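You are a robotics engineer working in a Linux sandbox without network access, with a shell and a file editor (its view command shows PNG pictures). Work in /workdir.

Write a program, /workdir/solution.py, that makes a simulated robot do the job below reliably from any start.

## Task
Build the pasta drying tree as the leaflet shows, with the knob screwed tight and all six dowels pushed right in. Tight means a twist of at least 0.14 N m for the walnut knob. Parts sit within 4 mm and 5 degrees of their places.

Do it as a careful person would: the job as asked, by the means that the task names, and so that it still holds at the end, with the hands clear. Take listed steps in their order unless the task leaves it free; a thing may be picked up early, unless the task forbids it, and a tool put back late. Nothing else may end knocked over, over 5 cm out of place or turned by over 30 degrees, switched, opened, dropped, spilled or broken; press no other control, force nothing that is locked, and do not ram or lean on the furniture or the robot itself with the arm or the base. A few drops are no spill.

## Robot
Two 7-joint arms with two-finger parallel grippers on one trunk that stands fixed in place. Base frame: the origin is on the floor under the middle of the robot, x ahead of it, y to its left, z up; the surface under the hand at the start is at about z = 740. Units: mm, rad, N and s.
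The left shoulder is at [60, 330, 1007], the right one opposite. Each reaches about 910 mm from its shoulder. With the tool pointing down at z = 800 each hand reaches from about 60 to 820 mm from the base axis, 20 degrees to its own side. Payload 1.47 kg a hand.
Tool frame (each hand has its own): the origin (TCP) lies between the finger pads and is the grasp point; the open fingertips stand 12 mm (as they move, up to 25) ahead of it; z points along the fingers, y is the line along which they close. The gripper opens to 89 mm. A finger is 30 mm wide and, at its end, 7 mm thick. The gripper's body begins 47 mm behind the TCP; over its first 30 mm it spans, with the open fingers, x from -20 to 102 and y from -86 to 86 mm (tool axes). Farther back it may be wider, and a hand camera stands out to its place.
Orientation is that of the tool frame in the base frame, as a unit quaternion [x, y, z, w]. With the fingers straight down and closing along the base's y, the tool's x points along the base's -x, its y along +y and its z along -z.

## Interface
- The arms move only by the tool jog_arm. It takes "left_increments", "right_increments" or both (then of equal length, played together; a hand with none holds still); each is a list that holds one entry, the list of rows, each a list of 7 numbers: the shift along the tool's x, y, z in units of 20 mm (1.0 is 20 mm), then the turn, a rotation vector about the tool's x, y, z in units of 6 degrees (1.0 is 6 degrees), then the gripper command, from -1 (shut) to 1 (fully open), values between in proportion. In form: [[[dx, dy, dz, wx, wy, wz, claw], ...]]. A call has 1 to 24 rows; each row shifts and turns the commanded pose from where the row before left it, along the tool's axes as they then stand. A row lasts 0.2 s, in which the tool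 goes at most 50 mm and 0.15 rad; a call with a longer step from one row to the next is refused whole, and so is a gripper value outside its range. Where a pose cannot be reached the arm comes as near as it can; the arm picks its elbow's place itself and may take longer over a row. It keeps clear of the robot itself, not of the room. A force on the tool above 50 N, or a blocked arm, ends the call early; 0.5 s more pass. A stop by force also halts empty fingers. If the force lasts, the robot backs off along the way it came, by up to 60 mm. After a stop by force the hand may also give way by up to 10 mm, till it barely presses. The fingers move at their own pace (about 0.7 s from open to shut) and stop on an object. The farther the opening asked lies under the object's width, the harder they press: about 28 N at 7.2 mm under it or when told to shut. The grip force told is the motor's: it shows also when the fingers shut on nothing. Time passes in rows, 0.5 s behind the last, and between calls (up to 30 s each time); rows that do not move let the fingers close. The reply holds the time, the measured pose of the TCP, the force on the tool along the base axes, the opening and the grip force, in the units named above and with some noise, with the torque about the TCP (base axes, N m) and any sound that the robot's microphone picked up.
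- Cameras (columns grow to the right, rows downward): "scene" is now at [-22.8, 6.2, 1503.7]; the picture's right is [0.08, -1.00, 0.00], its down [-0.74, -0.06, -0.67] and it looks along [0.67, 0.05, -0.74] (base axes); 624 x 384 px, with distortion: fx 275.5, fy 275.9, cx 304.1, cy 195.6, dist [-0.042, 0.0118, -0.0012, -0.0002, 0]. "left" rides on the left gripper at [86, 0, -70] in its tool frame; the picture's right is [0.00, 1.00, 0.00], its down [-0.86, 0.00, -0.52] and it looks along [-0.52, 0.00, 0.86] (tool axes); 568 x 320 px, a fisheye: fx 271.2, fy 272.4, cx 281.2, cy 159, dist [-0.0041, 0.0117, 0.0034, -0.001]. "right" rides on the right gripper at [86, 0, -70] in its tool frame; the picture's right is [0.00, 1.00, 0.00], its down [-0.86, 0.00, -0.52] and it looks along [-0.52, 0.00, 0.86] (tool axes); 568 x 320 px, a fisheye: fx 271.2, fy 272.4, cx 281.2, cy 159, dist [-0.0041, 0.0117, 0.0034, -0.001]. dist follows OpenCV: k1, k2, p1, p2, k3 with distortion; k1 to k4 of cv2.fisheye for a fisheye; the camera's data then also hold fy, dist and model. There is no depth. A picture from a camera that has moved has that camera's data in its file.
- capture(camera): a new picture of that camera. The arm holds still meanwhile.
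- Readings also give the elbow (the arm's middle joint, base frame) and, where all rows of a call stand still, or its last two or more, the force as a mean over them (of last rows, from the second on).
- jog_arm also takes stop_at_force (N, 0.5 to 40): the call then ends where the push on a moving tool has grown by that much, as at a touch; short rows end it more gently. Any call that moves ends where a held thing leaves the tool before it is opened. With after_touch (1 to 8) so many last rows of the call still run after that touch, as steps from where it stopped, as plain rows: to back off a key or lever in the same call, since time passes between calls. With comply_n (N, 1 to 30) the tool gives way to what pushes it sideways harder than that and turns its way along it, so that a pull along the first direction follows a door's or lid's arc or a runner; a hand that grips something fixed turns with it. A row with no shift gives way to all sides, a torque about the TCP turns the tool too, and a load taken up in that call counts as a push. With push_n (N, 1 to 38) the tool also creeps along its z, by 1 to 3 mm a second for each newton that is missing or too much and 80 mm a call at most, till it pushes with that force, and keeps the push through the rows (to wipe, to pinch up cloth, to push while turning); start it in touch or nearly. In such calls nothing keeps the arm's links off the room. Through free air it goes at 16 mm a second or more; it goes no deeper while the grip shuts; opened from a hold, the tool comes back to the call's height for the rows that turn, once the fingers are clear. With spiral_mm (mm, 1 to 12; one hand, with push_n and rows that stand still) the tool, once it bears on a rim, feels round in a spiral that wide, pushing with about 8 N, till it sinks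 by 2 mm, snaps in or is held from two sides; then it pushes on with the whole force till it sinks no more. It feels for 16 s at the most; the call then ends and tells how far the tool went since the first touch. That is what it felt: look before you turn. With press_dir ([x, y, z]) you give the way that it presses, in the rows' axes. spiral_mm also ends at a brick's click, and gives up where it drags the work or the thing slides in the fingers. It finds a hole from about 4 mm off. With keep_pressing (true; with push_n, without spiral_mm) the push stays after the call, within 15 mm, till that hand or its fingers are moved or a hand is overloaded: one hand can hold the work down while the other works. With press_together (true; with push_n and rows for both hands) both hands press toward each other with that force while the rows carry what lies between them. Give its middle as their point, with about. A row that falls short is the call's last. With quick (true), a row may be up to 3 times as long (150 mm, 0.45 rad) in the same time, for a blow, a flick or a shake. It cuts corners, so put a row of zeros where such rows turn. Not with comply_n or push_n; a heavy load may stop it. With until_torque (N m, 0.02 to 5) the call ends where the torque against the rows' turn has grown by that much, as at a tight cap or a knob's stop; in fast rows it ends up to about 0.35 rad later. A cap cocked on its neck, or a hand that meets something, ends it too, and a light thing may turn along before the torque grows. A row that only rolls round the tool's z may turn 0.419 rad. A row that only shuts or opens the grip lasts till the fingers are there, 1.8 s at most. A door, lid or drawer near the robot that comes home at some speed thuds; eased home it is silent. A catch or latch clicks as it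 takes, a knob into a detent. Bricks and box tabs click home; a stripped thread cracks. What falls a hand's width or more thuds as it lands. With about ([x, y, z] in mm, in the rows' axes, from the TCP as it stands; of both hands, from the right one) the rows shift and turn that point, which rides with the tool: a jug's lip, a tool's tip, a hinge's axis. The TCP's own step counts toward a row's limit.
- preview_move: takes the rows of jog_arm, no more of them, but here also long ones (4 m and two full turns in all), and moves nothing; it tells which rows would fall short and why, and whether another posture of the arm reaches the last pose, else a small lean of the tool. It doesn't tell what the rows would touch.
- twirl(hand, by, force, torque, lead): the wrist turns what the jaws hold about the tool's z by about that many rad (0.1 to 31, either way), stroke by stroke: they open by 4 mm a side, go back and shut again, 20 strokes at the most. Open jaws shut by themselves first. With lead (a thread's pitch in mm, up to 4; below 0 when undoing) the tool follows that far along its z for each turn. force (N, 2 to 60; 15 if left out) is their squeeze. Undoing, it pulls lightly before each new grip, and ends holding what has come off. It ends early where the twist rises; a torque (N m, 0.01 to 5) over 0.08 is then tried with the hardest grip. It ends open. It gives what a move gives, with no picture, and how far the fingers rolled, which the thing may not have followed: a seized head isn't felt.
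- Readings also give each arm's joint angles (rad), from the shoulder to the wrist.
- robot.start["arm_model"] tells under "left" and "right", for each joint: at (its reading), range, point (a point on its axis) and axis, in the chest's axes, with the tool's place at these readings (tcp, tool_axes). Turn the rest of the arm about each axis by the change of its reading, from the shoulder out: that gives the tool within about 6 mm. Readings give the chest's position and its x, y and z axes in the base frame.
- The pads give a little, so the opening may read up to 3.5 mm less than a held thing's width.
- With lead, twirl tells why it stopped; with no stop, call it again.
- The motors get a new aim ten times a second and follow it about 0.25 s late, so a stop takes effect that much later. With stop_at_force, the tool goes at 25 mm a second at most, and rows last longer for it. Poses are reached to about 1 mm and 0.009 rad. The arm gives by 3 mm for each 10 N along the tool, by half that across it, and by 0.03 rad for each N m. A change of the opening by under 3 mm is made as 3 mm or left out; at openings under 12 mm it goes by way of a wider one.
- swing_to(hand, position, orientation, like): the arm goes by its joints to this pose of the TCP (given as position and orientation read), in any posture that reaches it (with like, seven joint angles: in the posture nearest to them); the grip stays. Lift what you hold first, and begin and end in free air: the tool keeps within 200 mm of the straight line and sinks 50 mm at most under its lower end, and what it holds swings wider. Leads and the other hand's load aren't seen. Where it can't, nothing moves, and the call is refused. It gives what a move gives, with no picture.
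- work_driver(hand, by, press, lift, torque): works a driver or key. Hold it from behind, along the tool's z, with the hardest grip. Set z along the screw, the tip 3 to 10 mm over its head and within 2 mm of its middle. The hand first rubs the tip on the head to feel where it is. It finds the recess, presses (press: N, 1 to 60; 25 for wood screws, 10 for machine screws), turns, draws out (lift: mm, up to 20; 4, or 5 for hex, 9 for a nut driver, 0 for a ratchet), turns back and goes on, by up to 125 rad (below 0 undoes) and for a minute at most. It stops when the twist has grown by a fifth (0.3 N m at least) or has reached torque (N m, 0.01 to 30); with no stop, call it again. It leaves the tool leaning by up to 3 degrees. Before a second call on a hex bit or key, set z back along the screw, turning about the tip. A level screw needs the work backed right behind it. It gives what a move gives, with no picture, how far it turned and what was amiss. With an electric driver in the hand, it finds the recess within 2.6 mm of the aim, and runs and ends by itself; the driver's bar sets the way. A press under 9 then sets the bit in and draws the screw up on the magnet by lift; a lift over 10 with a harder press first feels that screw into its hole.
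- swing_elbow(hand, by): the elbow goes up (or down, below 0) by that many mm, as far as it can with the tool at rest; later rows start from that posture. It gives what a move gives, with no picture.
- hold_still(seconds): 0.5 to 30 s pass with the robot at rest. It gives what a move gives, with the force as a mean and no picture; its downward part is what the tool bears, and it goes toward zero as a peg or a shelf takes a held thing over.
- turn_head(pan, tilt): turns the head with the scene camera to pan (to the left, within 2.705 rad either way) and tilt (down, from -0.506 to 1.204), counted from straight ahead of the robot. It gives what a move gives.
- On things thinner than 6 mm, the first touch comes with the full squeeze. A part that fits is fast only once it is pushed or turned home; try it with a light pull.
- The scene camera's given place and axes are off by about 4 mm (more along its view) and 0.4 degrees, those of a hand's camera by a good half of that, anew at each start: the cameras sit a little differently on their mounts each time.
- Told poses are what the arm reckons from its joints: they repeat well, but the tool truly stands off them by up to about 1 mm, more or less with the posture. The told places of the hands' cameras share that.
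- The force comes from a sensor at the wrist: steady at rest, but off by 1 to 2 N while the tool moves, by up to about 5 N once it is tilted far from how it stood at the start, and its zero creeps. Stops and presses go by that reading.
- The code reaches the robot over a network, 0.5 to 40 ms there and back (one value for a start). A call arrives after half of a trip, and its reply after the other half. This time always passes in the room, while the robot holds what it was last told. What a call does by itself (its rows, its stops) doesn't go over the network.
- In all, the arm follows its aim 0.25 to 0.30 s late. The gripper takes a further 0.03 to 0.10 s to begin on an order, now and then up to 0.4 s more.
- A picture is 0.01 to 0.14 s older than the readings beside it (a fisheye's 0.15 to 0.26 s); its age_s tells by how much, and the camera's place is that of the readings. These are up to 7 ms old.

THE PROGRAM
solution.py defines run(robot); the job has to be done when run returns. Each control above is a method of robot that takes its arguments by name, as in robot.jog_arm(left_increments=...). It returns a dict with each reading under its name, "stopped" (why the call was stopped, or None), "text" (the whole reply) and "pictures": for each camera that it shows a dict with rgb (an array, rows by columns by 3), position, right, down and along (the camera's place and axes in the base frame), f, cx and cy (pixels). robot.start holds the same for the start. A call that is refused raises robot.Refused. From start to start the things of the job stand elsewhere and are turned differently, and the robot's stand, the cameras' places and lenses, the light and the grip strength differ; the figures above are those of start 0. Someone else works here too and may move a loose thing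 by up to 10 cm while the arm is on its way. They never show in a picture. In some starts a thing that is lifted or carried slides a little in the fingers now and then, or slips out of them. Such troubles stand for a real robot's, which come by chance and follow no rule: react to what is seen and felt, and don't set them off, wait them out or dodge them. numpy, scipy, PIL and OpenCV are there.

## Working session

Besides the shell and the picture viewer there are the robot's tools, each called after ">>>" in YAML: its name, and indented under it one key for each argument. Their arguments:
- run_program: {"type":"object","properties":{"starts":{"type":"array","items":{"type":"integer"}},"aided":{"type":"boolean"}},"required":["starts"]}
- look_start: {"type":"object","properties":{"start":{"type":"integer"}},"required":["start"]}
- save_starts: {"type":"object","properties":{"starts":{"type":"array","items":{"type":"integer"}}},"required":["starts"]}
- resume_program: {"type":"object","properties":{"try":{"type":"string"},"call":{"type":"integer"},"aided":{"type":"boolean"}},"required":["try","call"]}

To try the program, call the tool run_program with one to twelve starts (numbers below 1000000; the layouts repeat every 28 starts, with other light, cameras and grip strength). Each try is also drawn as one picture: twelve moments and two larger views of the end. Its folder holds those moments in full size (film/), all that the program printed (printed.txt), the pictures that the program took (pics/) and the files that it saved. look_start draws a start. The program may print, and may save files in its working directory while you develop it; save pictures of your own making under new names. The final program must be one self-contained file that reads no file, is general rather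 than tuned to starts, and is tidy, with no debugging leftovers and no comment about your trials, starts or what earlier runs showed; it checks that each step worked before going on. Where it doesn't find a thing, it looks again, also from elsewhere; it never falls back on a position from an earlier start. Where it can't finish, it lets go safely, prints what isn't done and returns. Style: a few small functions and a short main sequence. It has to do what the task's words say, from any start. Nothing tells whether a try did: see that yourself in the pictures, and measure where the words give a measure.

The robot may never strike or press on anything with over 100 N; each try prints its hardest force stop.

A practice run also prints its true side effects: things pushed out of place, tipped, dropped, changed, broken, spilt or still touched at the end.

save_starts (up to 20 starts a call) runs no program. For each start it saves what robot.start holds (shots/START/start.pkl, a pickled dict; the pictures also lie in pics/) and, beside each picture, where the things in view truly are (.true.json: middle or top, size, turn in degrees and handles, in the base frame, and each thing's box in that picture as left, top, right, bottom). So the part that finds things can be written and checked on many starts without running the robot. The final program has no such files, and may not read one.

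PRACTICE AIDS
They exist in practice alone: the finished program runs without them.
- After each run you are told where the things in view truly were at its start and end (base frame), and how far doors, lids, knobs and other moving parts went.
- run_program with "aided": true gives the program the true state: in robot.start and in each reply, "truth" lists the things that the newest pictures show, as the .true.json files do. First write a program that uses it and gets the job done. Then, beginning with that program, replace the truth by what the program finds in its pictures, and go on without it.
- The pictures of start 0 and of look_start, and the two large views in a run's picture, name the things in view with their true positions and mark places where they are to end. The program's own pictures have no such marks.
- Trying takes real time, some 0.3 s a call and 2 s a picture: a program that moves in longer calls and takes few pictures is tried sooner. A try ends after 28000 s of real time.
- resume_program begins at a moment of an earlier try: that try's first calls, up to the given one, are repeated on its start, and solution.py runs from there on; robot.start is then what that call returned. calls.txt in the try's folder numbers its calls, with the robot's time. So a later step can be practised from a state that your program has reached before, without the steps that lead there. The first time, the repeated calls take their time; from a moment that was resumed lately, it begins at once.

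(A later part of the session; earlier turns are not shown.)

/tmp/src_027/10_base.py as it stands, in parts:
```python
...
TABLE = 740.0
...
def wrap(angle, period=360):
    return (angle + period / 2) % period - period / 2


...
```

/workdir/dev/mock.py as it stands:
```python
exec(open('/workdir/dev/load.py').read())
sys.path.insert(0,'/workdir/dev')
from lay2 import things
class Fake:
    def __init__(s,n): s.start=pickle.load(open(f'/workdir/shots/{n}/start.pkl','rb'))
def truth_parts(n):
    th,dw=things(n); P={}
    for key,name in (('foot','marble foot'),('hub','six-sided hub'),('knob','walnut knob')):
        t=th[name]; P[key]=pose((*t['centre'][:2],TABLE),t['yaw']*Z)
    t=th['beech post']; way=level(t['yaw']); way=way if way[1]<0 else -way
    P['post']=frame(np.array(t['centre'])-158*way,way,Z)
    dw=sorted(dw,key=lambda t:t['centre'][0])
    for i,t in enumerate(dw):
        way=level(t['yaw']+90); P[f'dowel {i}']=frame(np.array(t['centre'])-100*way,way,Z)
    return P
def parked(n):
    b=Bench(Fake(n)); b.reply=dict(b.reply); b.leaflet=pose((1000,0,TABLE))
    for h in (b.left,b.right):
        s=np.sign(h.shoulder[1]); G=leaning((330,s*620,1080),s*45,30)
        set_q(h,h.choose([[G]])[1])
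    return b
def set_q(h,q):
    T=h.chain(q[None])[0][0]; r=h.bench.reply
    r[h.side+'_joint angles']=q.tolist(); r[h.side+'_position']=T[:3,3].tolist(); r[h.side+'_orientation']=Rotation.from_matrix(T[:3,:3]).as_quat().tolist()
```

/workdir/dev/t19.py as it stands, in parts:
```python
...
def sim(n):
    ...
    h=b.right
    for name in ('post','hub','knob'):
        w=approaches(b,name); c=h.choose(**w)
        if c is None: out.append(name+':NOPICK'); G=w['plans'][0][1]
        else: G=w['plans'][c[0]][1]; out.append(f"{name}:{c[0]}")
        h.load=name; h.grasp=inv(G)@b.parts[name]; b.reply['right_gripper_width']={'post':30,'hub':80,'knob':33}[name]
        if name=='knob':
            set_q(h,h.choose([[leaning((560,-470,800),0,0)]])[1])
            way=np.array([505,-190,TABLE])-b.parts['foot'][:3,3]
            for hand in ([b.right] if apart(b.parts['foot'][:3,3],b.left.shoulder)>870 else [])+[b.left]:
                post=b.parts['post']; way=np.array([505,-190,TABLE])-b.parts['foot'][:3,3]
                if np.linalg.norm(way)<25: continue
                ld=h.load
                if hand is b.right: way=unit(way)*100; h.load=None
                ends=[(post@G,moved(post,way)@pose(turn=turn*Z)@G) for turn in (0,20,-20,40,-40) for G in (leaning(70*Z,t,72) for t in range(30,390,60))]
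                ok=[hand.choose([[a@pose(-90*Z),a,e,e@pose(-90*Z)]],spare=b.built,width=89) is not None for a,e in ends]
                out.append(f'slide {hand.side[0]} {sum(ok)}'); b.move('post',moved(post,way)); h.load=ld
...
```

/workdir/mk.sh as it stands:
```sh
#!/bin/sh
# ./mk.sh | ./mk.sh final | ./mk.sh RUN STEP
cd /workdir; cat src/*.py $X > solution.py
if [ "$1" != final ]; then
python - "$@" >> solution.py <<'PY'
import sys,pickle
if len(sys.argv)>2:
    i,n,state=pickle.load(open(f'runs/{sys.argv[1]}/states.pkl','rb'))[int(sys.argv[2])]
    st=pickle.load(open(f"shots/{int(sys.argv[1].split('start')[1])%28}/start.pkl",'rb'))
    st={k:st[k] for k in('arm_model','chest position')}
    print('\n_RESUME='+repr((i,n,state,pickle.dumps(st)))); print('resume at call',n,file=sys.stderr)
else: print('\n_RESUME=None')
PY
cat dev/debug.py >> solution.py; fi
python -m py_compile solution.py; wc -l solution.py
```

```bash
cd /workdir; python - <<'EOF'
import sys; sys.path.insert(0,'dev'); from ed import sub
sub('60','''np.linspace((560, -190, TABLE), (700, -190, TABLE), 29)''','''np.linspace((550, -190, TABLE), (700, -190, TABLE), 31)''')
sub('60','''wrap(95 - heading''','''wrap(100 - heading''')
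EOF
sed -i 's/505,-190/570,-190/g' dev/t19.py; python dev/t19.py; ./mk.sh
```

```text
0 post:2 seat 5 hub:16 seat 6 knob:24 slide l 10 seat 22
1 post:2 seat 5 hub:16 seat 4 knob:24 slide l 8 seat 22
2 post:2 seat 6 hub:16 seat 5 knob:24 slide l 9 seat 22
3 post:2 seat 6 hub:4 seat 6 knob:24 slide l 10 seat 24
4 post:2 seat 6 hub:1 seat 6 knob:24 slide l 10 seat 24
5 post:2 seat 5 hub:16 seat 6 knob:21 slide l 9 seat 14
6 post:2 seat 5 hub:13 seat 6 knob:24 slide l 12 seat 22
7 post:2 seat 4 hub:10 seat 4 knob:24 slide l 9 seat 22
8 post:2 seat 4 hub:13 seat 6 knob:24 slide l 7 seat 22
9 post:2 seat 6 hub:16 seat 6 knob:24 slide l 10 seat 22
10 post:2 seat 2 hub:7 seat 3 knob:28 slide l 7 seat 22
11 post:2 seat 5 hub:16 seat 5 knob:24 slide l 8 seat 22
12 post:2 seat 7 hub:10 seat 7 knob:20 slide l 12 seat 22
13 post:2 seat 5 hub:7 seat 5 knob:24 slide l 9 seat 22
14 post:2 seat 5 hub:4 seat 6 knob:24 slide l 12 seat 22
15 post:2 seat 6 hub:16 seat 6 knob:24 slide l 10 seat 22
16 post:2 seat 4 hub:4 seat 6 knob:24 slide l 10 seat 22
17 post:2 seat 3 hub:11 seat 2 knob:24 slide l 7 seat 22
18 post:2 seat 5 hub:7 seat 6 knob:24 slide l 10 seat 22
19 post:2 seat 6 hub:1 seat 7 knob:24 slide l 9 seat 22
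20 post:2 seat 6 hub:10 seat 6 knob:20 slide r 14 slide l 8 seat 22
21 post:2 seat 4 hub:17 seat 4 knob:25 slide l 8 seat 14
22 post:2 seat 6 hub:10 seat 6 knob:33 slide l 10 seat 14
23 post:2 seat 6 hub:13 seat 5 knob:29 slide l 9 seat 14
24 post:2 seat 5 hub:7 seat 4 knob:28 slide l 12 seat 22
25 post:2 seat 6 hub:7 seat 5 knob:21 slide l 12 seat 12
26 post:2 seat 5 hub:10 seat 4 knob:24 slide l 9 seat 22
27 post:2 seat 5 hub:13 seat 6 knob:24 slide l 10 seat 22
1385 solution.py
```

>>> run_program:
  starts: [172,174,187,192,173,177,193,171,176,179,180,183]
  aided: true

```text
start 172: the program ran to its end; ended at 1345 s after 897 calls; force stops 0; side effects: none; picture: runs/030_start172/film.png
truly, at the start (base frame, mm): marble foot middle [590.0, -36.0, 772.0], turned 173.0 degrees; beech post middle [438.0, -254.0, 753.0], turned 87.0 degrees; six-sided hub middle [601.0, -215.0, 758.0], turned -16.0 degrees; birch dowel middle [521.0, 258.0, 757.0], turned -20.0 degrees; birch dowel middle [558.0, 244.0, 757.0], turned -20.0 degrees; birch dowel middle [595.0, 230.0, 757.0], turned -20.0 degrees; birch dowel middle [634.0, 215.0, 757.0], turned 160.0 degrees; birch dowel middle [670.0, 202.0, 757.0], turned -20.0 degrees; birch dowel middle [708.0, 188.0, 757.0], turned -20.0 degrees; walnut knob middle [726.0, -321.0, 758.0], turned 82.0 degrees; dowel rest middle [615.0, 223.0, 748.0], turned -110.0 degrees
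truly, at the end (base frame, mm): marble foot middle [546.0, -179.0, 772.0], turned -76.0 degrees; beech post middle [546.0, -179.0, 922.0], turned 44.0 degrees; six-sided hub middle [546.0, -179.0, 1052.0], turned 102.0 degrees; birch dowel middle [462.0, -255.0, 1062.0], turned 165.0 degrees; birch dowel middle [437.0, -145.0, 1062.0], turned 104.0 degrees; birch dowel middle [522.0, -68.0, 1063.0], turned 161.0 degrees; birch dowel middle [569.0, -289.0, 1062.0], turned -19.0 degrees; birch dowel middle [654.0, -212.0, 1062.0], turned 42.0 degrees; birch dowel middle [629.0, -102.0, 1062.0], turned 101.0 degrees; walnut knob middle [546.0, -179.0, 1088.0], turned 166.0 degrees
897 The drying tree is built.

start 174: the program ran to its end; ended at 1542 s after 996 calls; force stops 0; side effects: none; picture: runs/030_start174/film.png
truly, at the start (base frame, mm): marble foot middle [607.0, -19.0, 772.0], turned 12.0 degrees; beech post middle [441.0, -352.0, 753.0], turned 89.0 degrees; six-sided hub middle [681.0, -182.0, 758.0], turned 93.0 degrees; birch dowel middle [438.0, 300.0, 757.0], turned -10.0 degrees; birch dowel middle [478.0, 293.0, 757.0], turned -10.0 degrees; birch dowel middle [517.0, 287.0, 757.0], turned -10.0 degrees; birch dowel middle [558.0, 279.0, 757.0], turned 170.0 degrees; birch dowel middle [596.0, 273.0, 757.0], turned -10.0 degrees; birch dowel middle [635.0, 266.0, 757.0], turned -10.0 degrees; walnut knob middle [710.0, -279.0, 758.0], turned -157.0 degrees; dowel rest middle [537.0, 283.0, 748.0], turned -100.0 degrees; small pasta board middle [880.0, 405.0, 748.0], turned -85.0 degrees
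truly, at the end (base frame, mm): marble foot middle [556.0, -185.0, 772.0], turned 105.0 degrees; beech post middle [557.0, -185.0, 922.0], turned 164.0 degrees; six-sided hub middle [557.0, -185.0, 1052.0], turned -138.0 degrees; birch dowel middle [533.0, -75.0, 1064.0], turned 157.0 degrees; birch dowel middle [449.0, -149.0, 1062.0], turned 145.0 degrees; birch dowel middle [472.0, -261.0, 1063.0], turned 162.0 degrees; birch dowel middle [640.0, -109.0, 1062.0], turned 97.0 degrees; birch dowel middle [579.0, -296.0, 1062.0], turned -140.0 degrees; birch dowel middle [665.0, -219.0, 1062.0], turned -79.0 degrees; walnut knob middle [557.0, -185.0, 1088.0], turned -75.0 degrees
176 Setback: the dowel is not where it was
209 Setback: the dowel is not where it was
241 Setback: the dowel is not where it was
273 Setback: the dowel is not where it was
859 Setback: the dowel is not where it was
996 The drying tree is built.

start 187: the program ran to its end; ended at 1408 s after 936 calls; force stops 0; side effects: none; picture: runs/030_start187/film.png
truly, at the start (base frame, mm): marble foot middle [607.0, -128.0, 772.0], turned 149.0 degrees; beech post middle [428.0, -379.0, 753.0], turned 78.0 degrees; six-sided hub middle [659.0, -445.0, 758.0], turned -6.0 degrees; birch dowel middle [429.0, 259.0, 757.0], turned -20.0 degrees; birch dowel middle [467.0, 245.0, 757.0], turned -20.0 degrees; birch dowel middle [504.0, 232.0, 757.0], turned -20.0 degrees; birch dowel middle [543.0, 218.0, 757.0], turned 160.0 degrees; birch dowel middle [579.0, 205.0, 757.0], turned -20.0 degrees; birch dowel middle [617.0, 191.0, 757.0], turned -20.0 degrees; walnut knob middle [553.0, -343.0, 758.0], turned -6.0 degrees; dowel rest middle [524.0, 225.0, 748.0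], turned -110.0 degrees
truly, at the end (base frame, mm): marble foot middle [557.0, -180.0, 772.0], turned -130.0 degrees; beech post middle [557.0, -180.0, 922.0], turned 167.0 degrees; six-sided hub middle [557.0, -180.0, 1052.0], turned 105.0 degrees; birch dowel middle [447.0, -150.0, 1062.0], turned -135.0 degrees; birch dowel middle [666.0, -209.0, 1062.0], turned -77.0 degrees; birch dowel middle [476.0, -259.0, 1062.0], turned -115.0 degrees; birch dowel middle [586.0, -289.0, 1062.0], turned -12.0 degrees; birch dowel middle [637.0, -100.0, 1062.0], turned -14.0 degrees; birch dowel middle [526.0, -71.0, 1062.0], turned 45.0 degrees; walnut knob middle [557.0, -180.0, 1088.0], turned 49.0 degrees
81 Setback: the hub is not where it was
101 Setback: the hub is not where it was
365 Setback: the left hand cannot get there
936 The drying tree is built.

start 192: the program ran to its end; ended at 1885 s after 1119 calls; force stops 0; side effects: none; picture: runs/030_start192/film.png
truly, at the start (base frame, mm): marble foot middle [592.0, 73.0, 772.0], turned 88.0 degrees; beech post middle [404.0, -187.0, 753.0], turned 101.0 degrees; six-sided hub middle [613.0, -372.0, 758.0], turned -153.0 degrees; birch dowel middle [454.0, 335.0, 757.0], turned 3.0 degrees; birch dowel middle [494.0, 337.0, 757.0], turned 3.0 degrees; birch dowel middle [534.0, 339.0, 757.0], turned 3.0 degrees; birch dowel middle [575.0, 342.0, 757.0], turned -177.0 degrees; birch dowel middle [614.0, 344.0, 757.0], turned 3.0 degrees; birch dowel middle [654.0, 346.0, 757.0], turned 3.0 degrees; walnut knob middle [574.0, -178.0, 758.0], turned -106.0 degrees; dowel rest middle [555.0, 340.0, 748.0], turned -87.0 degrees
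truly, at the end (base frame, mm): marble foot middle [552.0, -182.0, 772.0], turned 46.0 degrees; beech post middle [552.0, -182.0, 922.0], turned 44.0 degrees; six-sided hub middle [552.0, -182.0, 1052.0], turned -138.0 degrees; birch dowel middle [717.0, -113.0, 745.0], turned -138.0 degrees; birch dowel middle [460.0, 4.0, 745.0], turned 29.0 degrees; birch dowel middle [563.0, 130.0, 745.0], turned -90.0 degrees; birch dowel middle [574.0, 341.0, 757.0], turned -177.0 degrees; birch dowel middle [541.0, 42.0, 750.0], turned -40.0 degrees; birch dowel middle [653.0, 346.0, 757.0], turned 3.0 degrees; walnut knob middle [552.0, -182.0, 1088.0], turned -136.0 degrees
197 Setback: the dowel has slipped out of the fingers
249 Setback: the dowel has slipped out of the fingers
328 Setback: the dowel does not find its hole
335 Setback: the dowel has slipped out of the fingers
429 Setback: the dowel does not find its hole
493 Setback: the dowel does not find its hole
501 Setback: the left hand cannot get there
526 Setback: the left hand cannot get there
545 Setback: the left hand cannot get there
565 Setback: the left hand cannot get there
585 Setback: the left hand cannot get there
607 Setback: the left hand cannot get there
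617 Setback: the left hand cannot get there
637 Setback: the left hand cannot get there
659 Setback: the left hand cannot get there
682 Setback: the left hand cannot get there
704 Setback: the left hand cannot get there
726 Setback: the left hand cannot get there
737 Setback: the left hand cannot get there
757 Setback: the left hand cannot get there
776 Setback: the left hand cannot get there
796 Setback: the left hand cannot get there
817 Setback: the left hand cannot get there
837 Setback: the left hand cannot get there
861 Setback: the left hand cannot get there
883 Setback: the left hand cannot get there
905 Setback: the left hand cannot get there
925 Setback: the left hand cannot get there
946 Setback: the left hand cannot get there
970 Setback: the left hand cannot get there
981 Setback: the left hand cannot get there
1005 Setback: the left hand cannot get there
1027 Setback: the left hand cannot get there
1050 Setback: the left hand cannot get there
1074 Setback: the left hand cannot get there
1099 Setback: the left hand cannot get there
1119 Not done: dowel 1, dowel 2, dowel 3, dowel 4, dowel 5, dowel 6

start 173: the program ran to its end; ended at 1622 s after 1088 calls; force stops 0; side effects: none; picture: runs/030_start173/film.png
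truly, at the start (base frame, mm): marble foot middle [673.0, -29.0, 772.0], turned 128.0 degrees; beech post middle [501.0, -276.0, 753.0], turned 84.0 degrees; six-sided hub middle [668.0, -355.0, 758.0], turned 6.0 degrees; birch dowel middle [541.0, 233.0, 757.0], turned 15.0 degrees; birch dowel middle [580.0, 243.0, 757.0], turned 15.0 degrees; birch dowel middle [618.0, 253.0, 757.0], turned 15.0 degrees; birch dowel middle [658.0, 264.0, 757.0], turned -165.0 degrees; birch dowel middle [696.0, 274.0, 757.0], turned 15.0 degrees; birch dowel middle [734.0, 284.0, 757.0], turned 15.0 degrees; walnut knob middle [770.0, -211.0, 758.0], turned 47.0 degrees; dowel rest middle [638.0, 258.0, 748.0], turned -75.0 degrees
truly, at the end (base frame, mm): marble foot middle [563.0, -184.0, 772.0], turned 164.0 degrees; beech post middle [563.0, -184.0, 922.0], turned 102.0 degrees; six-sided hub middle [563.0, -184.0, 1052.0], turned -20.0 degrees; birch dowel middle [457.0, -146.0, 1062.0], turned 100.0 degrees; birch dowel middle [477.0, -257.0, 1062.0], turned 159.0 degrees; birch dowel middle [584.0, -295.0, 1062.0], turned -141.0 degrees; birch dowel middle [670.0, -222.0, 1062.0], turned 42.0 degrees; birch dowel middle [648.0, -108.0, 1062.0], turned -18.0 degrees; birch dowel middle [542.0, -73.0, 1065.0], turned 48.0 degrees; walnut knob middle [563.0, -184.0, 1088.0], turned 43.0 degrees
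134 Setback: the knob has slipped out of the fingers
231 Setback: the knob has slipped out of the fingers
1088 The drying tree is built.

start 177: the program ran to its end; ended at 1231 s after 794 calls; force stops 0; side effects: none; picture: runs/030_start177/film.png
truly, at the start (base frame, mm): marble foot middle [612.0, -107.0, 772.0], turned -119.0 degrees; beech post middle [480.0, -441.0, 753.0], turned 79.0 degrees; six-sided hub middle [659.0, -292.0, 758.0], turned 10.0 degrees; birch dowel middle [510.0, 157.0, 757.0], turned 5.0 degrees; birch dowel middle [550.0, 160.0, 757.0], turned 5.0 degrees; birch dowel middle [590.0, 164.0, 757.0], turned 5.0 degrees; birch dowel middle [631.0, 167.0, 757.0], turned -175.0 degrees; birch dowel middle [669.0, 171.0, 757.0], turned 5.0 degrees; birch dowel middle [709.0, 174.0, 757.0], turned 5.0 degrees; walnut knob middle [773.0, -355.0, 758.0], turned -78.0 degrees; dowel rest middle [610.0, 166.0, 748.0], turned -85.0 degrees
truly, at the end (base frame, mm): marble foot middle [564.0, -187.0, 772.0], turned -75.0 degrees; beech post middle [563.0, -187.0, 922.0], turned -15.0 degrees; six-sided hub middle [564.0, -187.0, 1052.0], turned -17.0 degrees; birch dowel middle [455.0, -154.0, 1062.0], turned 104.0 degrees; birch dowel middle [481.0, -264.0, 1062.0], turned 162.0 degrees; birch dowel middle [590.0, -297.0, 1062.0], turned -136.0 degrees; birch dowel middle [672.0, -219.0, 1062.0], turned 44.0 degrees; birch dowel middle [646.0, -109.0, 1062.0], turned -18.0 degrees; birch dowel middle [537.0, -77.0, 1062.0], turned 44.0 degrees; walnut knob middle [563.0, -187.0, 1088.0], turned -14.0 degrees
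794 The drying tree is built.

start 193: the program ran to its end; ended at 1376 s after 861 calls; force stops 0; side effects: none; picture: runs/030_start193/film.png
truly, at the start (base frame, mm): marble foot middle [597.0, -4.0, 772.0], turned 90.0 degrees; beech post middle [508.0, -266.0, 753.0], turned 89.0 degrees; six-sided hub middle [605.0, -356.0, 758.0], turned -143.0 degrees; birch dowel middle [500.0, 234.0, 757.0], turned 32.0 degrees; birch dowel middle [534.0, 255.0, 757.0], turned 32.0 degrees; birch dowel middle [568.0, 276.0, 757.0], turned 32.0 degrees; birch dowel middle [603.0, 298.0, 757.0], turned -148.0 degrees; birch dowel middle [636.0, 318.0, 757.0], turned 32.0 degrees; birch dowel middle [670.0, 339.0, 757.0], turned 32.0 degrees; walnut knob middle [776.0, -285.0, 758.0], turned -31.0 degrees; dowel rest middle [586.0, 287.0, 748.0], turned -58.0 degrees; pasta drying tree leaflet middle [935.0, -22.0, 873.0], turned -91.0 degrees
truly, at the end (base frame, mm): marble foot middle [561.0, -183.0, 772.0], turned 164.0 degrees; beech post middle [561.0, -183.0, 922.0], turned 104.0 degrees; six-sided hub middle [561.0, -183.0, 1052.0], turned 41.0 degrees; birch dowel middle [478.0, -260.0, 1063.0], turned 165.0 degrees; birch dowel middle [453.0, -148.0, 1062.0], turned 90.0 degrees; birch dowel middle [584.0, -294.0, 1062.0], turned -137.0 degrees; birch dowel middle [669.0, -217.0, 1063.0], turned 37.0 degrees; birch dowel middle [644.0, -107.0, 1064.0], turned -16.0 degrees; birch dowel middle [670.0, 339.0, 757.0], turned 32.0 degrees; walnut knob middle [561.0, -183.0, 1088.0], turned -20.0 degrees
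744 Setback: the hub is not where it was
768 Setback: the hub is not where it was
788 Setback: the hub is not where it was
809 Setback: the hub is not where it was
829 Setback: the hub is not where it was
849 Setback: the hub is not where it was
861 Not done: dowel 6

start 171: the program ran to its end; ended at 1622 s after 1042 calls; force stops 0; side effects: none; picture: runs/030_start171/film.png
truly, at the start (base frame, mm): marble foot middle [626.0, -81.0, 772.0], turned 169.0 degrees; beech post middle [596.0, -410.0, 753.0], turned 73.0 degrees; six-sided hub middle [737.0, -304.0, 758.0], turned -71.0 degrees; birch dowel middle [544.0, 193.0, 757.0], turned -11.0 degrees; birch dowel middle [583.0, 185.0, 757.0], turned -11.0 degrees; birch dowel middle [622.0, 177.0, 757.0], turned -11.0 degrees; birch dowel middle [663.0, 169.0, 757.0], turned 169.0 degrees; birch dowel middle [701.0, 161.0, 757.0], turned -11.0 degrees; birch dowel middle [740.0, 153.0, 757.0], turned -11.0 degrees; walnut knob middle [695.0, -418.0, 758.0], turned -162.0 degrees; dowel rest middle [643.0, 173.0, 748.0], turned -101.0 degrees
truly, at the end (base frame, mm): marble foot middle [579.0, -173.0, 772.0], turned -135.0 degrees; beech post middle [579.0, -173.0, 922.0], turned -16.0 degrees; six-sided hub middle [579.0, -173.0, 1052.0], turned -18.0 degrees; birch dowel middle [471.0, -138.0, 1062.0], turned 101.0 degrees; birch dowel middle [496.0, -249.0, 1062.0], turned 161.0 degrees; birch dowel middle [604.0, -283.0, 1063.0], turned -137.0 degrees; birch dowel middle [687.0, -208.0, 1062.0], turned 42.0 degrees; birch dowel middle [663.0, -97.0, 1064.0], turned -14.0 degrees; birch dowel middle [556.0, -62.0, 1064.0], turned -165.0 degrees; walnut knob middle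 [579.0, -173.0, 1088.0], turned 166.0 degrees
103 Setback: the knob has slipped out of the fingers
181 Setback: the knob does not find the stud
193 Setback: the knob has slipped out of the fingers
860 Setback: the dowel has slipped out of the fingers
904 Setback: the dowel has slipped out of the fingers
1042 The drying tree is built.

start 176: the program ran to its end; ended at 1325 s after 846 calls; force stops 0; side effects: none; picture: runs/030_start176/film.png
truly, at the start (base frame, mm): marble foot middle [604.0, 85.0, 772.0], turned -55.0 degrees; beech post middle [498.0, -207.0, 753.0], turned 80.0 degrees; six-sided hub middle [654.0, -344.0, 758.0], turned 112.0 degrees; birch dowel middle [506.0, 342.0, 757.0], turned 10.0 degrees; birch dowel middle [545.0, 349.0, 757.0], turned 10.0 degrees; birch dowel middle [585.0, 356.0, 757.0], turned 10.0 degrees; birch dowel middle [625.0, 364.0, 757.0], turned -170.0 degrees; birch dowel middle [663.0, 371.0, 757.0], turned 10.0 degrees; birch dowel middle [703.0, 378.0, 757.0], turned 10.0 degrees; walnut knob middle [708.0, -247.0, 758.0], turned -85.0 degrees
truly, at the end (base frame, mm): marble foot middle [549.0, -179.0, 772.0], turned -16.0 degrees; beech post middle [549.0, -179.0, 922.0], turned 104.0 degrees; six-sided hub middle [549.0, -179.0, 1052.0], turned 161.0 degrees; birch dowel middle [442.0, -143.0, 1063.0], turned 106.0 degrees; birch dowel middle [465.0, -254.0, 1062.0], turned 164.0 degrees; birch dowel middle [573.0, -290.0, 1063.0], turned -131.0 degrees; birch dowel middle [657.0, -213.0, 1064.0], turned 29.0 degrees; birch dowel middle [633.0, -103.0, 1064.0], turned -16.0 degrees; birch dowel middle [704.0, 378.0, 757.0], turned 10.0 degrees; walnut knob middle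 [549.0, -179.0, 1088.0], turned -18.0 degrees
728 Setback: the hub is not where it was
752 Setback: the hub is not where it was
773 Setback: the hub is not where it was
794 Setback: the hub is not where it was
814 Setback: the hub is not where it was
834 Setback: the hub is not where it was
846 Not done: dowel 6

start 179: the program ran to its end; ended at 1243 s after 781 calls; force stops 0; side effects: none; picture: runs/030_start179/film.png
truly, at the start (base frame, mm): marble foot middle [682.0, -94.0, 772.0], turned 9.0 degrees; beech post middle [549.0, -405.0, 753.0], turned 98.0 degrees; six-sided hub middle [685.0, -339.0, 758.0], turned 51.0 degrees; birch dowel middle [499.0, 142.0, 757.0], turned 7.0 degrees; birch dowel middle [538.0, 147.0, 757.0], turned 7.0 degrees; birch dowel middle [578.0, 152.0, 757.0], turned 7.0 degrees; birch dowel middle [619.0, 157.0, 757.0], turned -173.0 degrees; birch dowel middle [657.0, 161.0, 757.0], turned 7.0 degrees; birch dowel middle [697.0, 166.0, 757.0], turned 7.0 degrees; walnut knob middle [708.0, -475.0, 758.0], turned -35.0 degrees; dowel rest middle [598.0, 154.0, 748.0], turned -83.0 degrees
truly, at the end (base frame, mm): marble foot middle [569.0, -189.0, 772.0], turned 44.0 degrees; beech post middle [569.0, -189.0, 922.0], turned 43.0 degrees; six-sided hub middle [569.0, -189.0, 1052.0], turned 161.0 degrees; birch dowel middle [462.0, -152.0, 1062.0], turned 104.0 degrees; birch dowel middle [484.0, -264.0, 1062.0], turned -136.0 degrees; birch dowel middle [593.0, -299.0, 1062.0], turned -135.0 degrees; birch dowel middle [676.0, -224.0, 1063.0], turned 38.0 degrees; birch dowel middle [652.0, -113.0, 1064.0], turned -14.0 degrees; birch dowel middle [697.0, 166.0, 757.0], turned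 7.0 degrees; walnut knob middle [569.0, -189.0, 1088.0], turned 43.0 degrees
663 Setback: the hub is not where it was
688 Setback: the hub is not where it was
709 Setback: the hub is not where it was
728 Setback: the hub is not where it was
748 Setback: the hub is not where it was
769 Setback: the hub is not where it was
781 Not done: dowel 6

start 180: the program ran to its end; ended at 1507 s after 1002 calls; force stops 0; side effects: none; picture: runs/030_start180/film.png
truly, at the start (base frame, mm): marble foot middle [581.0, -96.0, 772.0], turned -84.0 degrees; beech post middle [487.0, -430.0, 753.0], turned 77.0 degrees; six-sided hub middle [723.0, -420.0, 758.0], turned 137.0 degrees; birch dowel middle [444.0, 169.0, 757.0], turned -4.0 degrees; birch dowel middle [484.0, 166.0, 757.0], turned -4.0 degrees; birch dowel middle [524.0, 163.0, 757.0], turned -4.0 degrees; birch dowel middle [565.0, 160.0, 757.0], turned 176.0 degrees; birch dowel middle [604.0, 157.0, 757.0], turned -4.0 degrees; birch dowel middle [643.0, 154.0, 757.0], turned -4.0 degrees; walnut knob middle [649.0, -524.0, 758.0], turned -122.0 degrees; dowel rest middle [544.0, 162.0, 748.0], turned -94.0 degrees
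truly, at the end (base frame, mm): marble foot middle [540.0, -180.0, 772.0], turned 45.0 degrees; beech post middle [540.0, -180.0, 922.0], turned -136.0 degrees; six-sided hub middle [540.0, -180.0, 1052.0], turned -78.0 degrees; birch dowel middle [432.0, -145.0, 1062.0], turned 103.0 degrees; birch dowel middle [457.0, -256.0, 1063.0], turned 164.0 degrees; birch dowel middle [566.0, -290.0, 1063.0], turned -136.0 degrees; birch dowel middle [622.0, -102.0, 1061.0], turned -37.0 degrees; birch dowel middle [648.0, -214.0, 1063.0], turned -74.0 degrees; birch dowel middle [514.0, -70.0, 1064.0], turned 50.0 degrees; walnut knob middle [540.0, -180.0, 1088.0], turned 167.0 degrees
115 Setback: the knob has slipped out of the fingers
664 Setback: the dowel has slipped out of the fingers
1002 The drying tree is built.

start 183: the program ran to its end; ended at 1200 s after 783 calls; force stops 0; side effects: none; picture: runs/030_start183/film.png
truly, at the start (base frame, mm): marble foot middle [630.0, -87.0, 772.0], turned -62.0 degrees; beech post middle [471.0, -321.0, 753.0], turned 95.0 degrees; six-sided hub middle [564.0, -530.0, 758.0], turned -3.0 degrees; birch dowel middle [435.0, 220.0, 757.0], turned 2.0 degrees; birch dowel middle [475.0, 221.0, 757.0], turned 2.0 degrees; birch dowel middle [515.0, 223.0, 757.0], turned 2.0 degrees; birch dowel middle [556.0, 225.0, 757.0], turned -178.0 degrees; birch dowel middle [595.0, 226.0, 757.0], turned 2.0 degrees; birch dowel middle [635.0, 228.0, 757.0], turned 2.0 degrees; walnut knob middle [751.0, -356.0, 758.0], turned 76.0 degrees; dowel rest middle [536.0, 224.0, 748.0], turned -88.0 degrees
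truly, at the end (base frame, mm): marble foot middle [562.0, -182.0, 772.0], turned -16.0 degrees; beech post middle [562.0, -182.0, 922.0], turned -17.0 degrees; six-sided hub middle [562.0, -182.0, 1052.0], turned 101.0 degrees; birch dowel middle [455.0, -144.0, 1062.0], turned 101.0 degrees; birch dowel middle [477.0, -257.0, 1062.0], turned 162.0 degrees; birch dowel middle [584.0, -293.0, 1062.0], turned -137.0 degrees; birch dowel middle [669.0, -219.0, 1063.0], turned 32.0 degrees; birch dowel middle [646.0, -107.0, 1063.0], turned -17.0 degrees; birch dowel middle [539.0, -71.0, 1063.0], turned 46.0 degrees; walnut knob middle [562.0, -182.0, 1088.0], turned 163.0 degrees
783 The drying tree is built.
```

```bash
cd /workdir; W=200 dev/lt 030_start193 725 770 | grep -v "go_both\|SEAT [0-9]" | head -70
```

```text
725 t1162/3.9 jog_arm r grip<release_hub<fit_dowel  [ 560.1 -181.5 1078.9] F [ 0.3 -0.7 -0.3] M [0.11, 0.03, -0.02] w 88.8  
726 t1164/1.8 jog_arm r go<release_hub<fit_dowel  [ 560.8 -183.3 1127.6] F [ 0.1 -0.5 -0.4] M [0.09, 0.0, -0.01] w 88.8  
726 == STEP 9 fit_dowel cpu64 pic105 5
729    truth right foot [560, -184, 772] -136/0; post [560, -184, 922] 164/0; hub [561, -184, 1052] 102/0; dowel [586, -294, 1063] -134/97; dowel [476, -259, 1062] 150/97; dowel [668, -218, 1062] -77/97; dowel 
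729    FIT 1005 hub find<hold_hub<turn_tree<fit_dowel share 0.89 mid [ 560.7 -183.6 1052.5] moved [ 0.3  0.1 -2. ] [ 0.  -0.   0.1]
730 t1168/2.8 jog_arm r go<hold_hub<turn_tree<fit_dowel {'stop_at_force': 6} [ 560.5 -184.  1088.2] F [ 0.1 -0.3 -0.7] M [0.06, 0.02, -0.02] w 88.8  
731 t1169/1.4 jog_arm r go<hold_hub<turn_tree<fit_dowel {'stop_at_force': 6} [ 560.7 -183.3 1088.1] F [ 0.4 -0.8 -0.7] M [0.13, 0.06, -0.01] w 88.8  
732 t1171/1.5 jog_arm r go<hold_hub<turn_tree<fit_dowel {'stop_at_force': 6} [ 560.8 -183.2 1078.9] F [-0.3 -0.6 -0.6] M [0.1, -0.06, -0.02] w 88.8  
733 t1172/3.4 jog_arm r grip<hold_hub<turn_tree<fit_dowel  [ 560.6 -183.1 1079.2] F [ 0.3 -1.  -0.7] M [0.14, 0.0, -0.01] w 80.0  
734 t1178/16.6 jog_arm r go<turn_tree<fit_dowel  [ 560.8 -183.9 1077.1] F [ 1.5 -0.3 -4.9] M [0.14, -0.11, 0.26] w 82.4  
735 t1179/3.6 jog_arm r turn_tree<fit_dowel  [ 560.9 -184.1 1081.5] F [ 0.1 -0.5 -3.8] M [0.07, 0.0, -0.02] w 82.4  
736 t1182/4.3 jog_arm r grip<release_hub<turn_tree<fit_dowel  [ 561.1 -184.  1079.3] F [ 0.2 -0.6 -0.5] M [0.1, 0.03, -0.02] w 88.8  
737 t1183/1.6 jog_arm r go<release_hub<turn_tree<fit_dowel  [ 560.6 -184.1 1129.4] F [ 0.3 -0.7 -0.7] M [0.11, 0.03, -0.03] w 88.8  
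744    truth right foot [561, -183, 772] 164/0; post [561, -183, 922] 104/0; hub [561, -183, 1052] 41/0; dowel [478, -260, 1063] 165/97; dowel [453, -148, 1062] 90/97; dowel [584, -294, 1062] -137/97; dowel [66
744    FIT 1006 hub find<hold_hub<fit_dowel share 0.14 mid [ 560.9 -182.9 1056.2] moved [ 0.2  1.3 -0.6] [0.  0.  4.8]
744    FIT 1007 hub find<hold_hub<fit_dowel share 0.25 mid [ 560.9 -183.  1055.9] moved [ 0.2  1.3 -0.9] [ 0.  -0.   4.2]
744    FIT 1008 hub find<hold_hub<fit_dowel share 0.30 mid [ 561.1 -181.4 1056.6] moved [ 0.4  2.8 -0.1] [ 0.   0.  -8.6]
744    FIT 1009 hub find<hold_hub<fit_dowel share 0.16 mid [ 562.3 -184.6 1056.6] moved [ 1.6 -0.4 -0.1] [ 0.   0.  -5.3]
744    FIT 1010 hub find<hold_hub<fit_dowel share 0.16 mid [ 561.2 -183.4 1056.4] moved [ 0.5  0.9 -0.4] [ 0.  -0.  16.9]
744    FIT 1011 hub find<hold_hub<fit_dowel share 0.30 mid [ 558.4 -184.9 1056.7] moved [-2.3 -0.7 -0.1] [-0.  -0.   8.1]
744    FIT 1012 hub find<hold_hub<fit_dowel share 0.14 mid [ 560.9 -182.9 1056.2] moved [ 0.2  1.3 -0.6] [0.  0.  4.8]
744    FIT 1013 hub find<hold_hub<fit_dowel share 0.25 mid [ 560.9 -183.  1055.9] moved [ 0.2  1.3 -0.9] [ 0.  -0.   4.2]
744    FIT 1014 hub find<hold_hub<fit_dowel share 0.16 mid [ 554.6 -184.8 1056.8] moved [ 3.3 -4.   0.1] [ 0.   0.  -3.8]
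744    FIT 1015 hub find<hold_hub<fit_dowel share 0.21 mid [ 550.  -185.2 1056.8] moved [-1.3 -4.4  0.1] [-0.  -0.  -0.8]
744    FIT 1016 hub find<hold_hub<fit_dowel share 0.18 mid [ 554.9 -185.3 1056.6] moved [ 0.4  6.8 -0.1] [-0.   0.  -2.7]
744    FIT 1017 hub find<hold_hub<fit_dowel share 0.26 mid [ 555.4 -187.4 1056.7] moved [0.9 4.7 0. ] [ 0.  -0.  -4.2]
744    FIT 1018 hub find<hold_hub<fit_dowel share 0.11 mid [ 562.3 -187.3 1056.6] moved [-3.9  5.3 -0.2] [-0.  -0.  -8.9]
744    FIT 1019 hub find<hold_hub<fit_dowel share 0.08 mid [ 566.3 -185.2 1056.8] moved [0.  7.4 0. ] [0.  0.  7.4]
744    FIT 1020 hub find<hold_hub<fit_dowel share 0.26 mid [ 561.1 -181.5 1056.7] moved [-9.2 -0.  -0.1] [ 0.   0.  -8.7]
744    FIT 1021 hub find<hold_hub<fit_dowel share 0.24 mid [ 568.  -180.1 1056.7] moved [-2.3  1.4 -0.1] [ 0.  -0.  -3.7]
744    FIT 1022 hub find<hold_hub<fit_dowel share 0.24 mid [ 563.7 -177.6 1056.8] moved [ 2.7 -3.4  0. ] [ 0.   0.  -2.4]
744    FIT 1023 hub find<hold_hub<fit_dowel share 0.32 mid [ 564.  -178.1 1056.8] moved [ 3.  -3.8 -0. ] [-0.   0.   2.7]
744    FIT 1024 hub find<hold_hub<fit_dowel share 0.14 mid [ 558.8 -184.8 1056.8] moved [ 7.5 -4.   0.1] [-0.  -0.   9.8]
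744    FIT 1025 hub find<hold_hub<fit_dowel share 0.22 mid [ 552.7 -185.4 1057.1] moved [ 1.4 -4.6  0.4] [-0.  -0.  -6.5]
744    FIT 1026 hub find<hold_hub<fit_dowel share 0.15 mid [ 558.8 -184.8 1056.7] moved [4.3 7.3 0. ] [-0.  -0.   9.7]
744    FIT 1027 hub find<hold_hub<fit_dowel share 0.36 mid [ 553.6 -188.2 1056.9] moved [-0.9  3.9  0.2] [-0.   0.   6.6]
744    FIT 1028 hub find<hold_hub<fit_dowel share 0.17 mid [ 566.  -187.8 1057. ] moved [-0.2  4.8  0.2] [-0.   0.   5.9]
744    FIT 1029 hub find<hold_hub<fit_dowel share 0.20 mid [ 565.9 -188.8 1056.7] moved [-0.4  3.7 -0.1] [0.  0.  1.7]
744    FIT 1030 hub find<hold_hub<fit_dowel share 0.07 mid [ 567.2 -184.5 1056.8] moved [-3.1 -3.  -0. ] [-0.  -0.   2.2]
744    FIT 1031 hub find<hold_hub<fit_dowel share 0.14 mid [ 567.5 -185.3 1056.7] moved [-2.8 -3.8 -0.1] [ 0.  -0.  -3.2]
744    FIT 1032 hub find<hold_hub<fit_dowel share 0.19 mid [ 562.5 -177.2 1056.8] moved [ 1.4 -2.9  0. ] [0.  0.  3.1]
744    FIT 1033 hub find<hold_hub<fit_dowel share 0.38 mid [ 562.6 -176.8 1057.3] moved [ 1.5 -2.6  0.5] [ 0.  -0.   1.2]
744    FIT 1034 hub find<hold_hub<fit_dowel share 0.13 mid [ 552.4 -184.  1056.8] moved [ 1.1 -3.2  0.1] [0.  0.  1.3]
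744    FIT 1035 hub find<hold_hub<fit_dowel share 0.28 mid [ 552.3 -184.1 1056.7] moved [ 1.  -3.3 -0. ] [0.  0.  1.5]
744    FIT 1036 hub find<hold_hub<fit_dowel share 0.25 mid [ 557.8 -190.5 1056.2] moved [ 3.3  1.6 -0.5] [-0.  -0.   1.5]
744    FIT 1037 hub find<hold_hub<fit_dowel share 0.40 mid [ 557.7 -190.5 1056.5] moved [ 3.2  1.6 -0.2] [-0.  -0.   1.4]
744    FIT 1038 hub find<hold_hub<fit_dowel share 0.19 mid [ 560.4 -190.  1056.8] moved [-5.9  2.5  0. ] [0.  0.  2.3]
744    FIT 1039 hub find<hold_hub<fit_dowel share 0.20 mid [ 563.3 -189.1 1056.9] moved [-2.9  3.5  0.1] [-0.  -0.  -8.9]
744    FIT 1040 hub find<hold_hub<fit_dowel share 0.13 mid [ 560.9 -182.9 1056.3] moved [-9.4 -1.4 -0.5] [ 0.  -0.   4.7]
744    FIT 1041 hub find<hold_hub<fit_dowel share 0.28 mid [ 563.8 -181.6 1057.2] moved [-6.5 -0.1  0.3] [-0.   0.   1.1]
744    FIT 1042 hub find<hold_hub<fit_dowel share 0.12 mid [ 560.9 -182.9 1056.3] moved [-0.2 -8.7 -0.5] [ 0.  -0.   4.7]
744    FIT 1043 hub find<hold_hub<fit_dowel share 0.46 mid [ 559.9 -176.9 1057. ] moved [-1.2 -2.7  0.2] [ 0.  -0.  -4.6]
744    FIT 1044 hub find<hold_hub<fit_dowel share 0.07 mid [ 542.8 -179.5 1056.6] moved [ 4.6 -3.5 -0. ] [-0.   0.   4.2]
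744    FIT 1045 hub find<hold_hub<fit_dowel share 0.28 mid [ 536.7 -176.  1056.4] moved [-1.5  0.  -0.2] [ 0.  -0.  -1.4]
744    FIT 1046 hub find<hold_hub<fit_dowel share 0.09 mid [ 542.2 -190.3 1056.7] moved [4.6 0.5 0.1] [-0.  -0.   7.5]
744    FIT 1047 hub find<hold_hub<fit_dowel share 0.19 mid [ 535.2 -191.3 1056.7] moved [-2.4 -0.5  0.1] [-0.  -0.  -5.2]
744    FIT 1048 hub find<hold_hub<fit_dowel share 0.07 mid [ 541.8 -196.1 1056.4] moved [-4.   7.  -0.2] [ 0.  -0.  -7.3]
744    FIT 1049 hub find<hold_hub<fit_dowel share 0.16 mid [ 549.7 -194.6 1056.5] moved [ 3.8  8.5 -0. ] [-0.   0.  -0.6]
744    FIT 1050 hub find<hold_hub<fit_dowel share 0.07 mid [ 561.4 -199.5 1056.7] moved [ 1.6  8.7 -0. ] [0.  0.  0.1]
744    FIT 1051 hub find<hold_hub<fit_dowel share 0.14 mid [ 561.4 -198.6 1056.7] moved [1.6 9.6 0. ] [ 0.  -0.  -7.8]
744    FIT 1052 hub find<hold_hub<fit_dowel share 0.10 mid [ 563.8 -190.3 1057. ] moved [-10.3  13.9   0.2] [-0.   0.  -3.8]
744    FIT 1053 hub find<hold_hub<fit_dowel share 0.08 mid [ 568.9 -204.5 1057.3] moved [-5.2 -0.4  0.5] [-0.   0.   4.2]
744    FIT 1054 hub find<hold_hub<fit_dowel share 0.02 mid [ 582.4 -191.6 1056.9] moved [-0.8  0.9  0. ] [ 0.   0.  13.7]
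744    FIT 1055 hub find<hold_hub<fit_dowel share 0.08 mid [ 589.2 -193.5 1056.7] moved [ 6.  -1.  -0.2] [ 0.  -0.  -1.7]
744    FIT 1056 hub find<hold_hub<fit_dowel share 0.07 mid [ 579.9 -174.1 1056.9] moved [-3.9  3.6 -0. ] [ 0.   0.  -7.9]
744    FIT 1057 hub find<hold_hub<fit_dowel share 0.04 mid [ 582.8 -176.8 1057. ] moved [-0.9  0.8  0. ] [  0.    0.  -11.6]
744    FIT 1058 hub find<hold_hub<fit_dowel share 0.11 mid [ 575.1 -168.1 1057. ] moved [-0.4 -2.8  0.1] [-0.  -0.   0.7]
744    FIT 1059 hub find<hold_hub<fit_dowel share 0.14 mid [ 574.6 -165.9 1057. ] moved [-0.9 -0.5  0. ] [0.  0.  6.6]
744    FIT 1060 hub find<hold_hub<fit_dowel share 0.06 mid [ 562.4 -159.1 1056.7] moved [ 0.9  1.1 -0.2] [-0. -0. 10.]
744    FIT 1061 hub find<hold_hub<fit_dowel share 0.20 mid [ 563.4 -162.3 1056.8] moved [ 1.8 -2.1 -0.1] [-0.  -0.   9.2]
```

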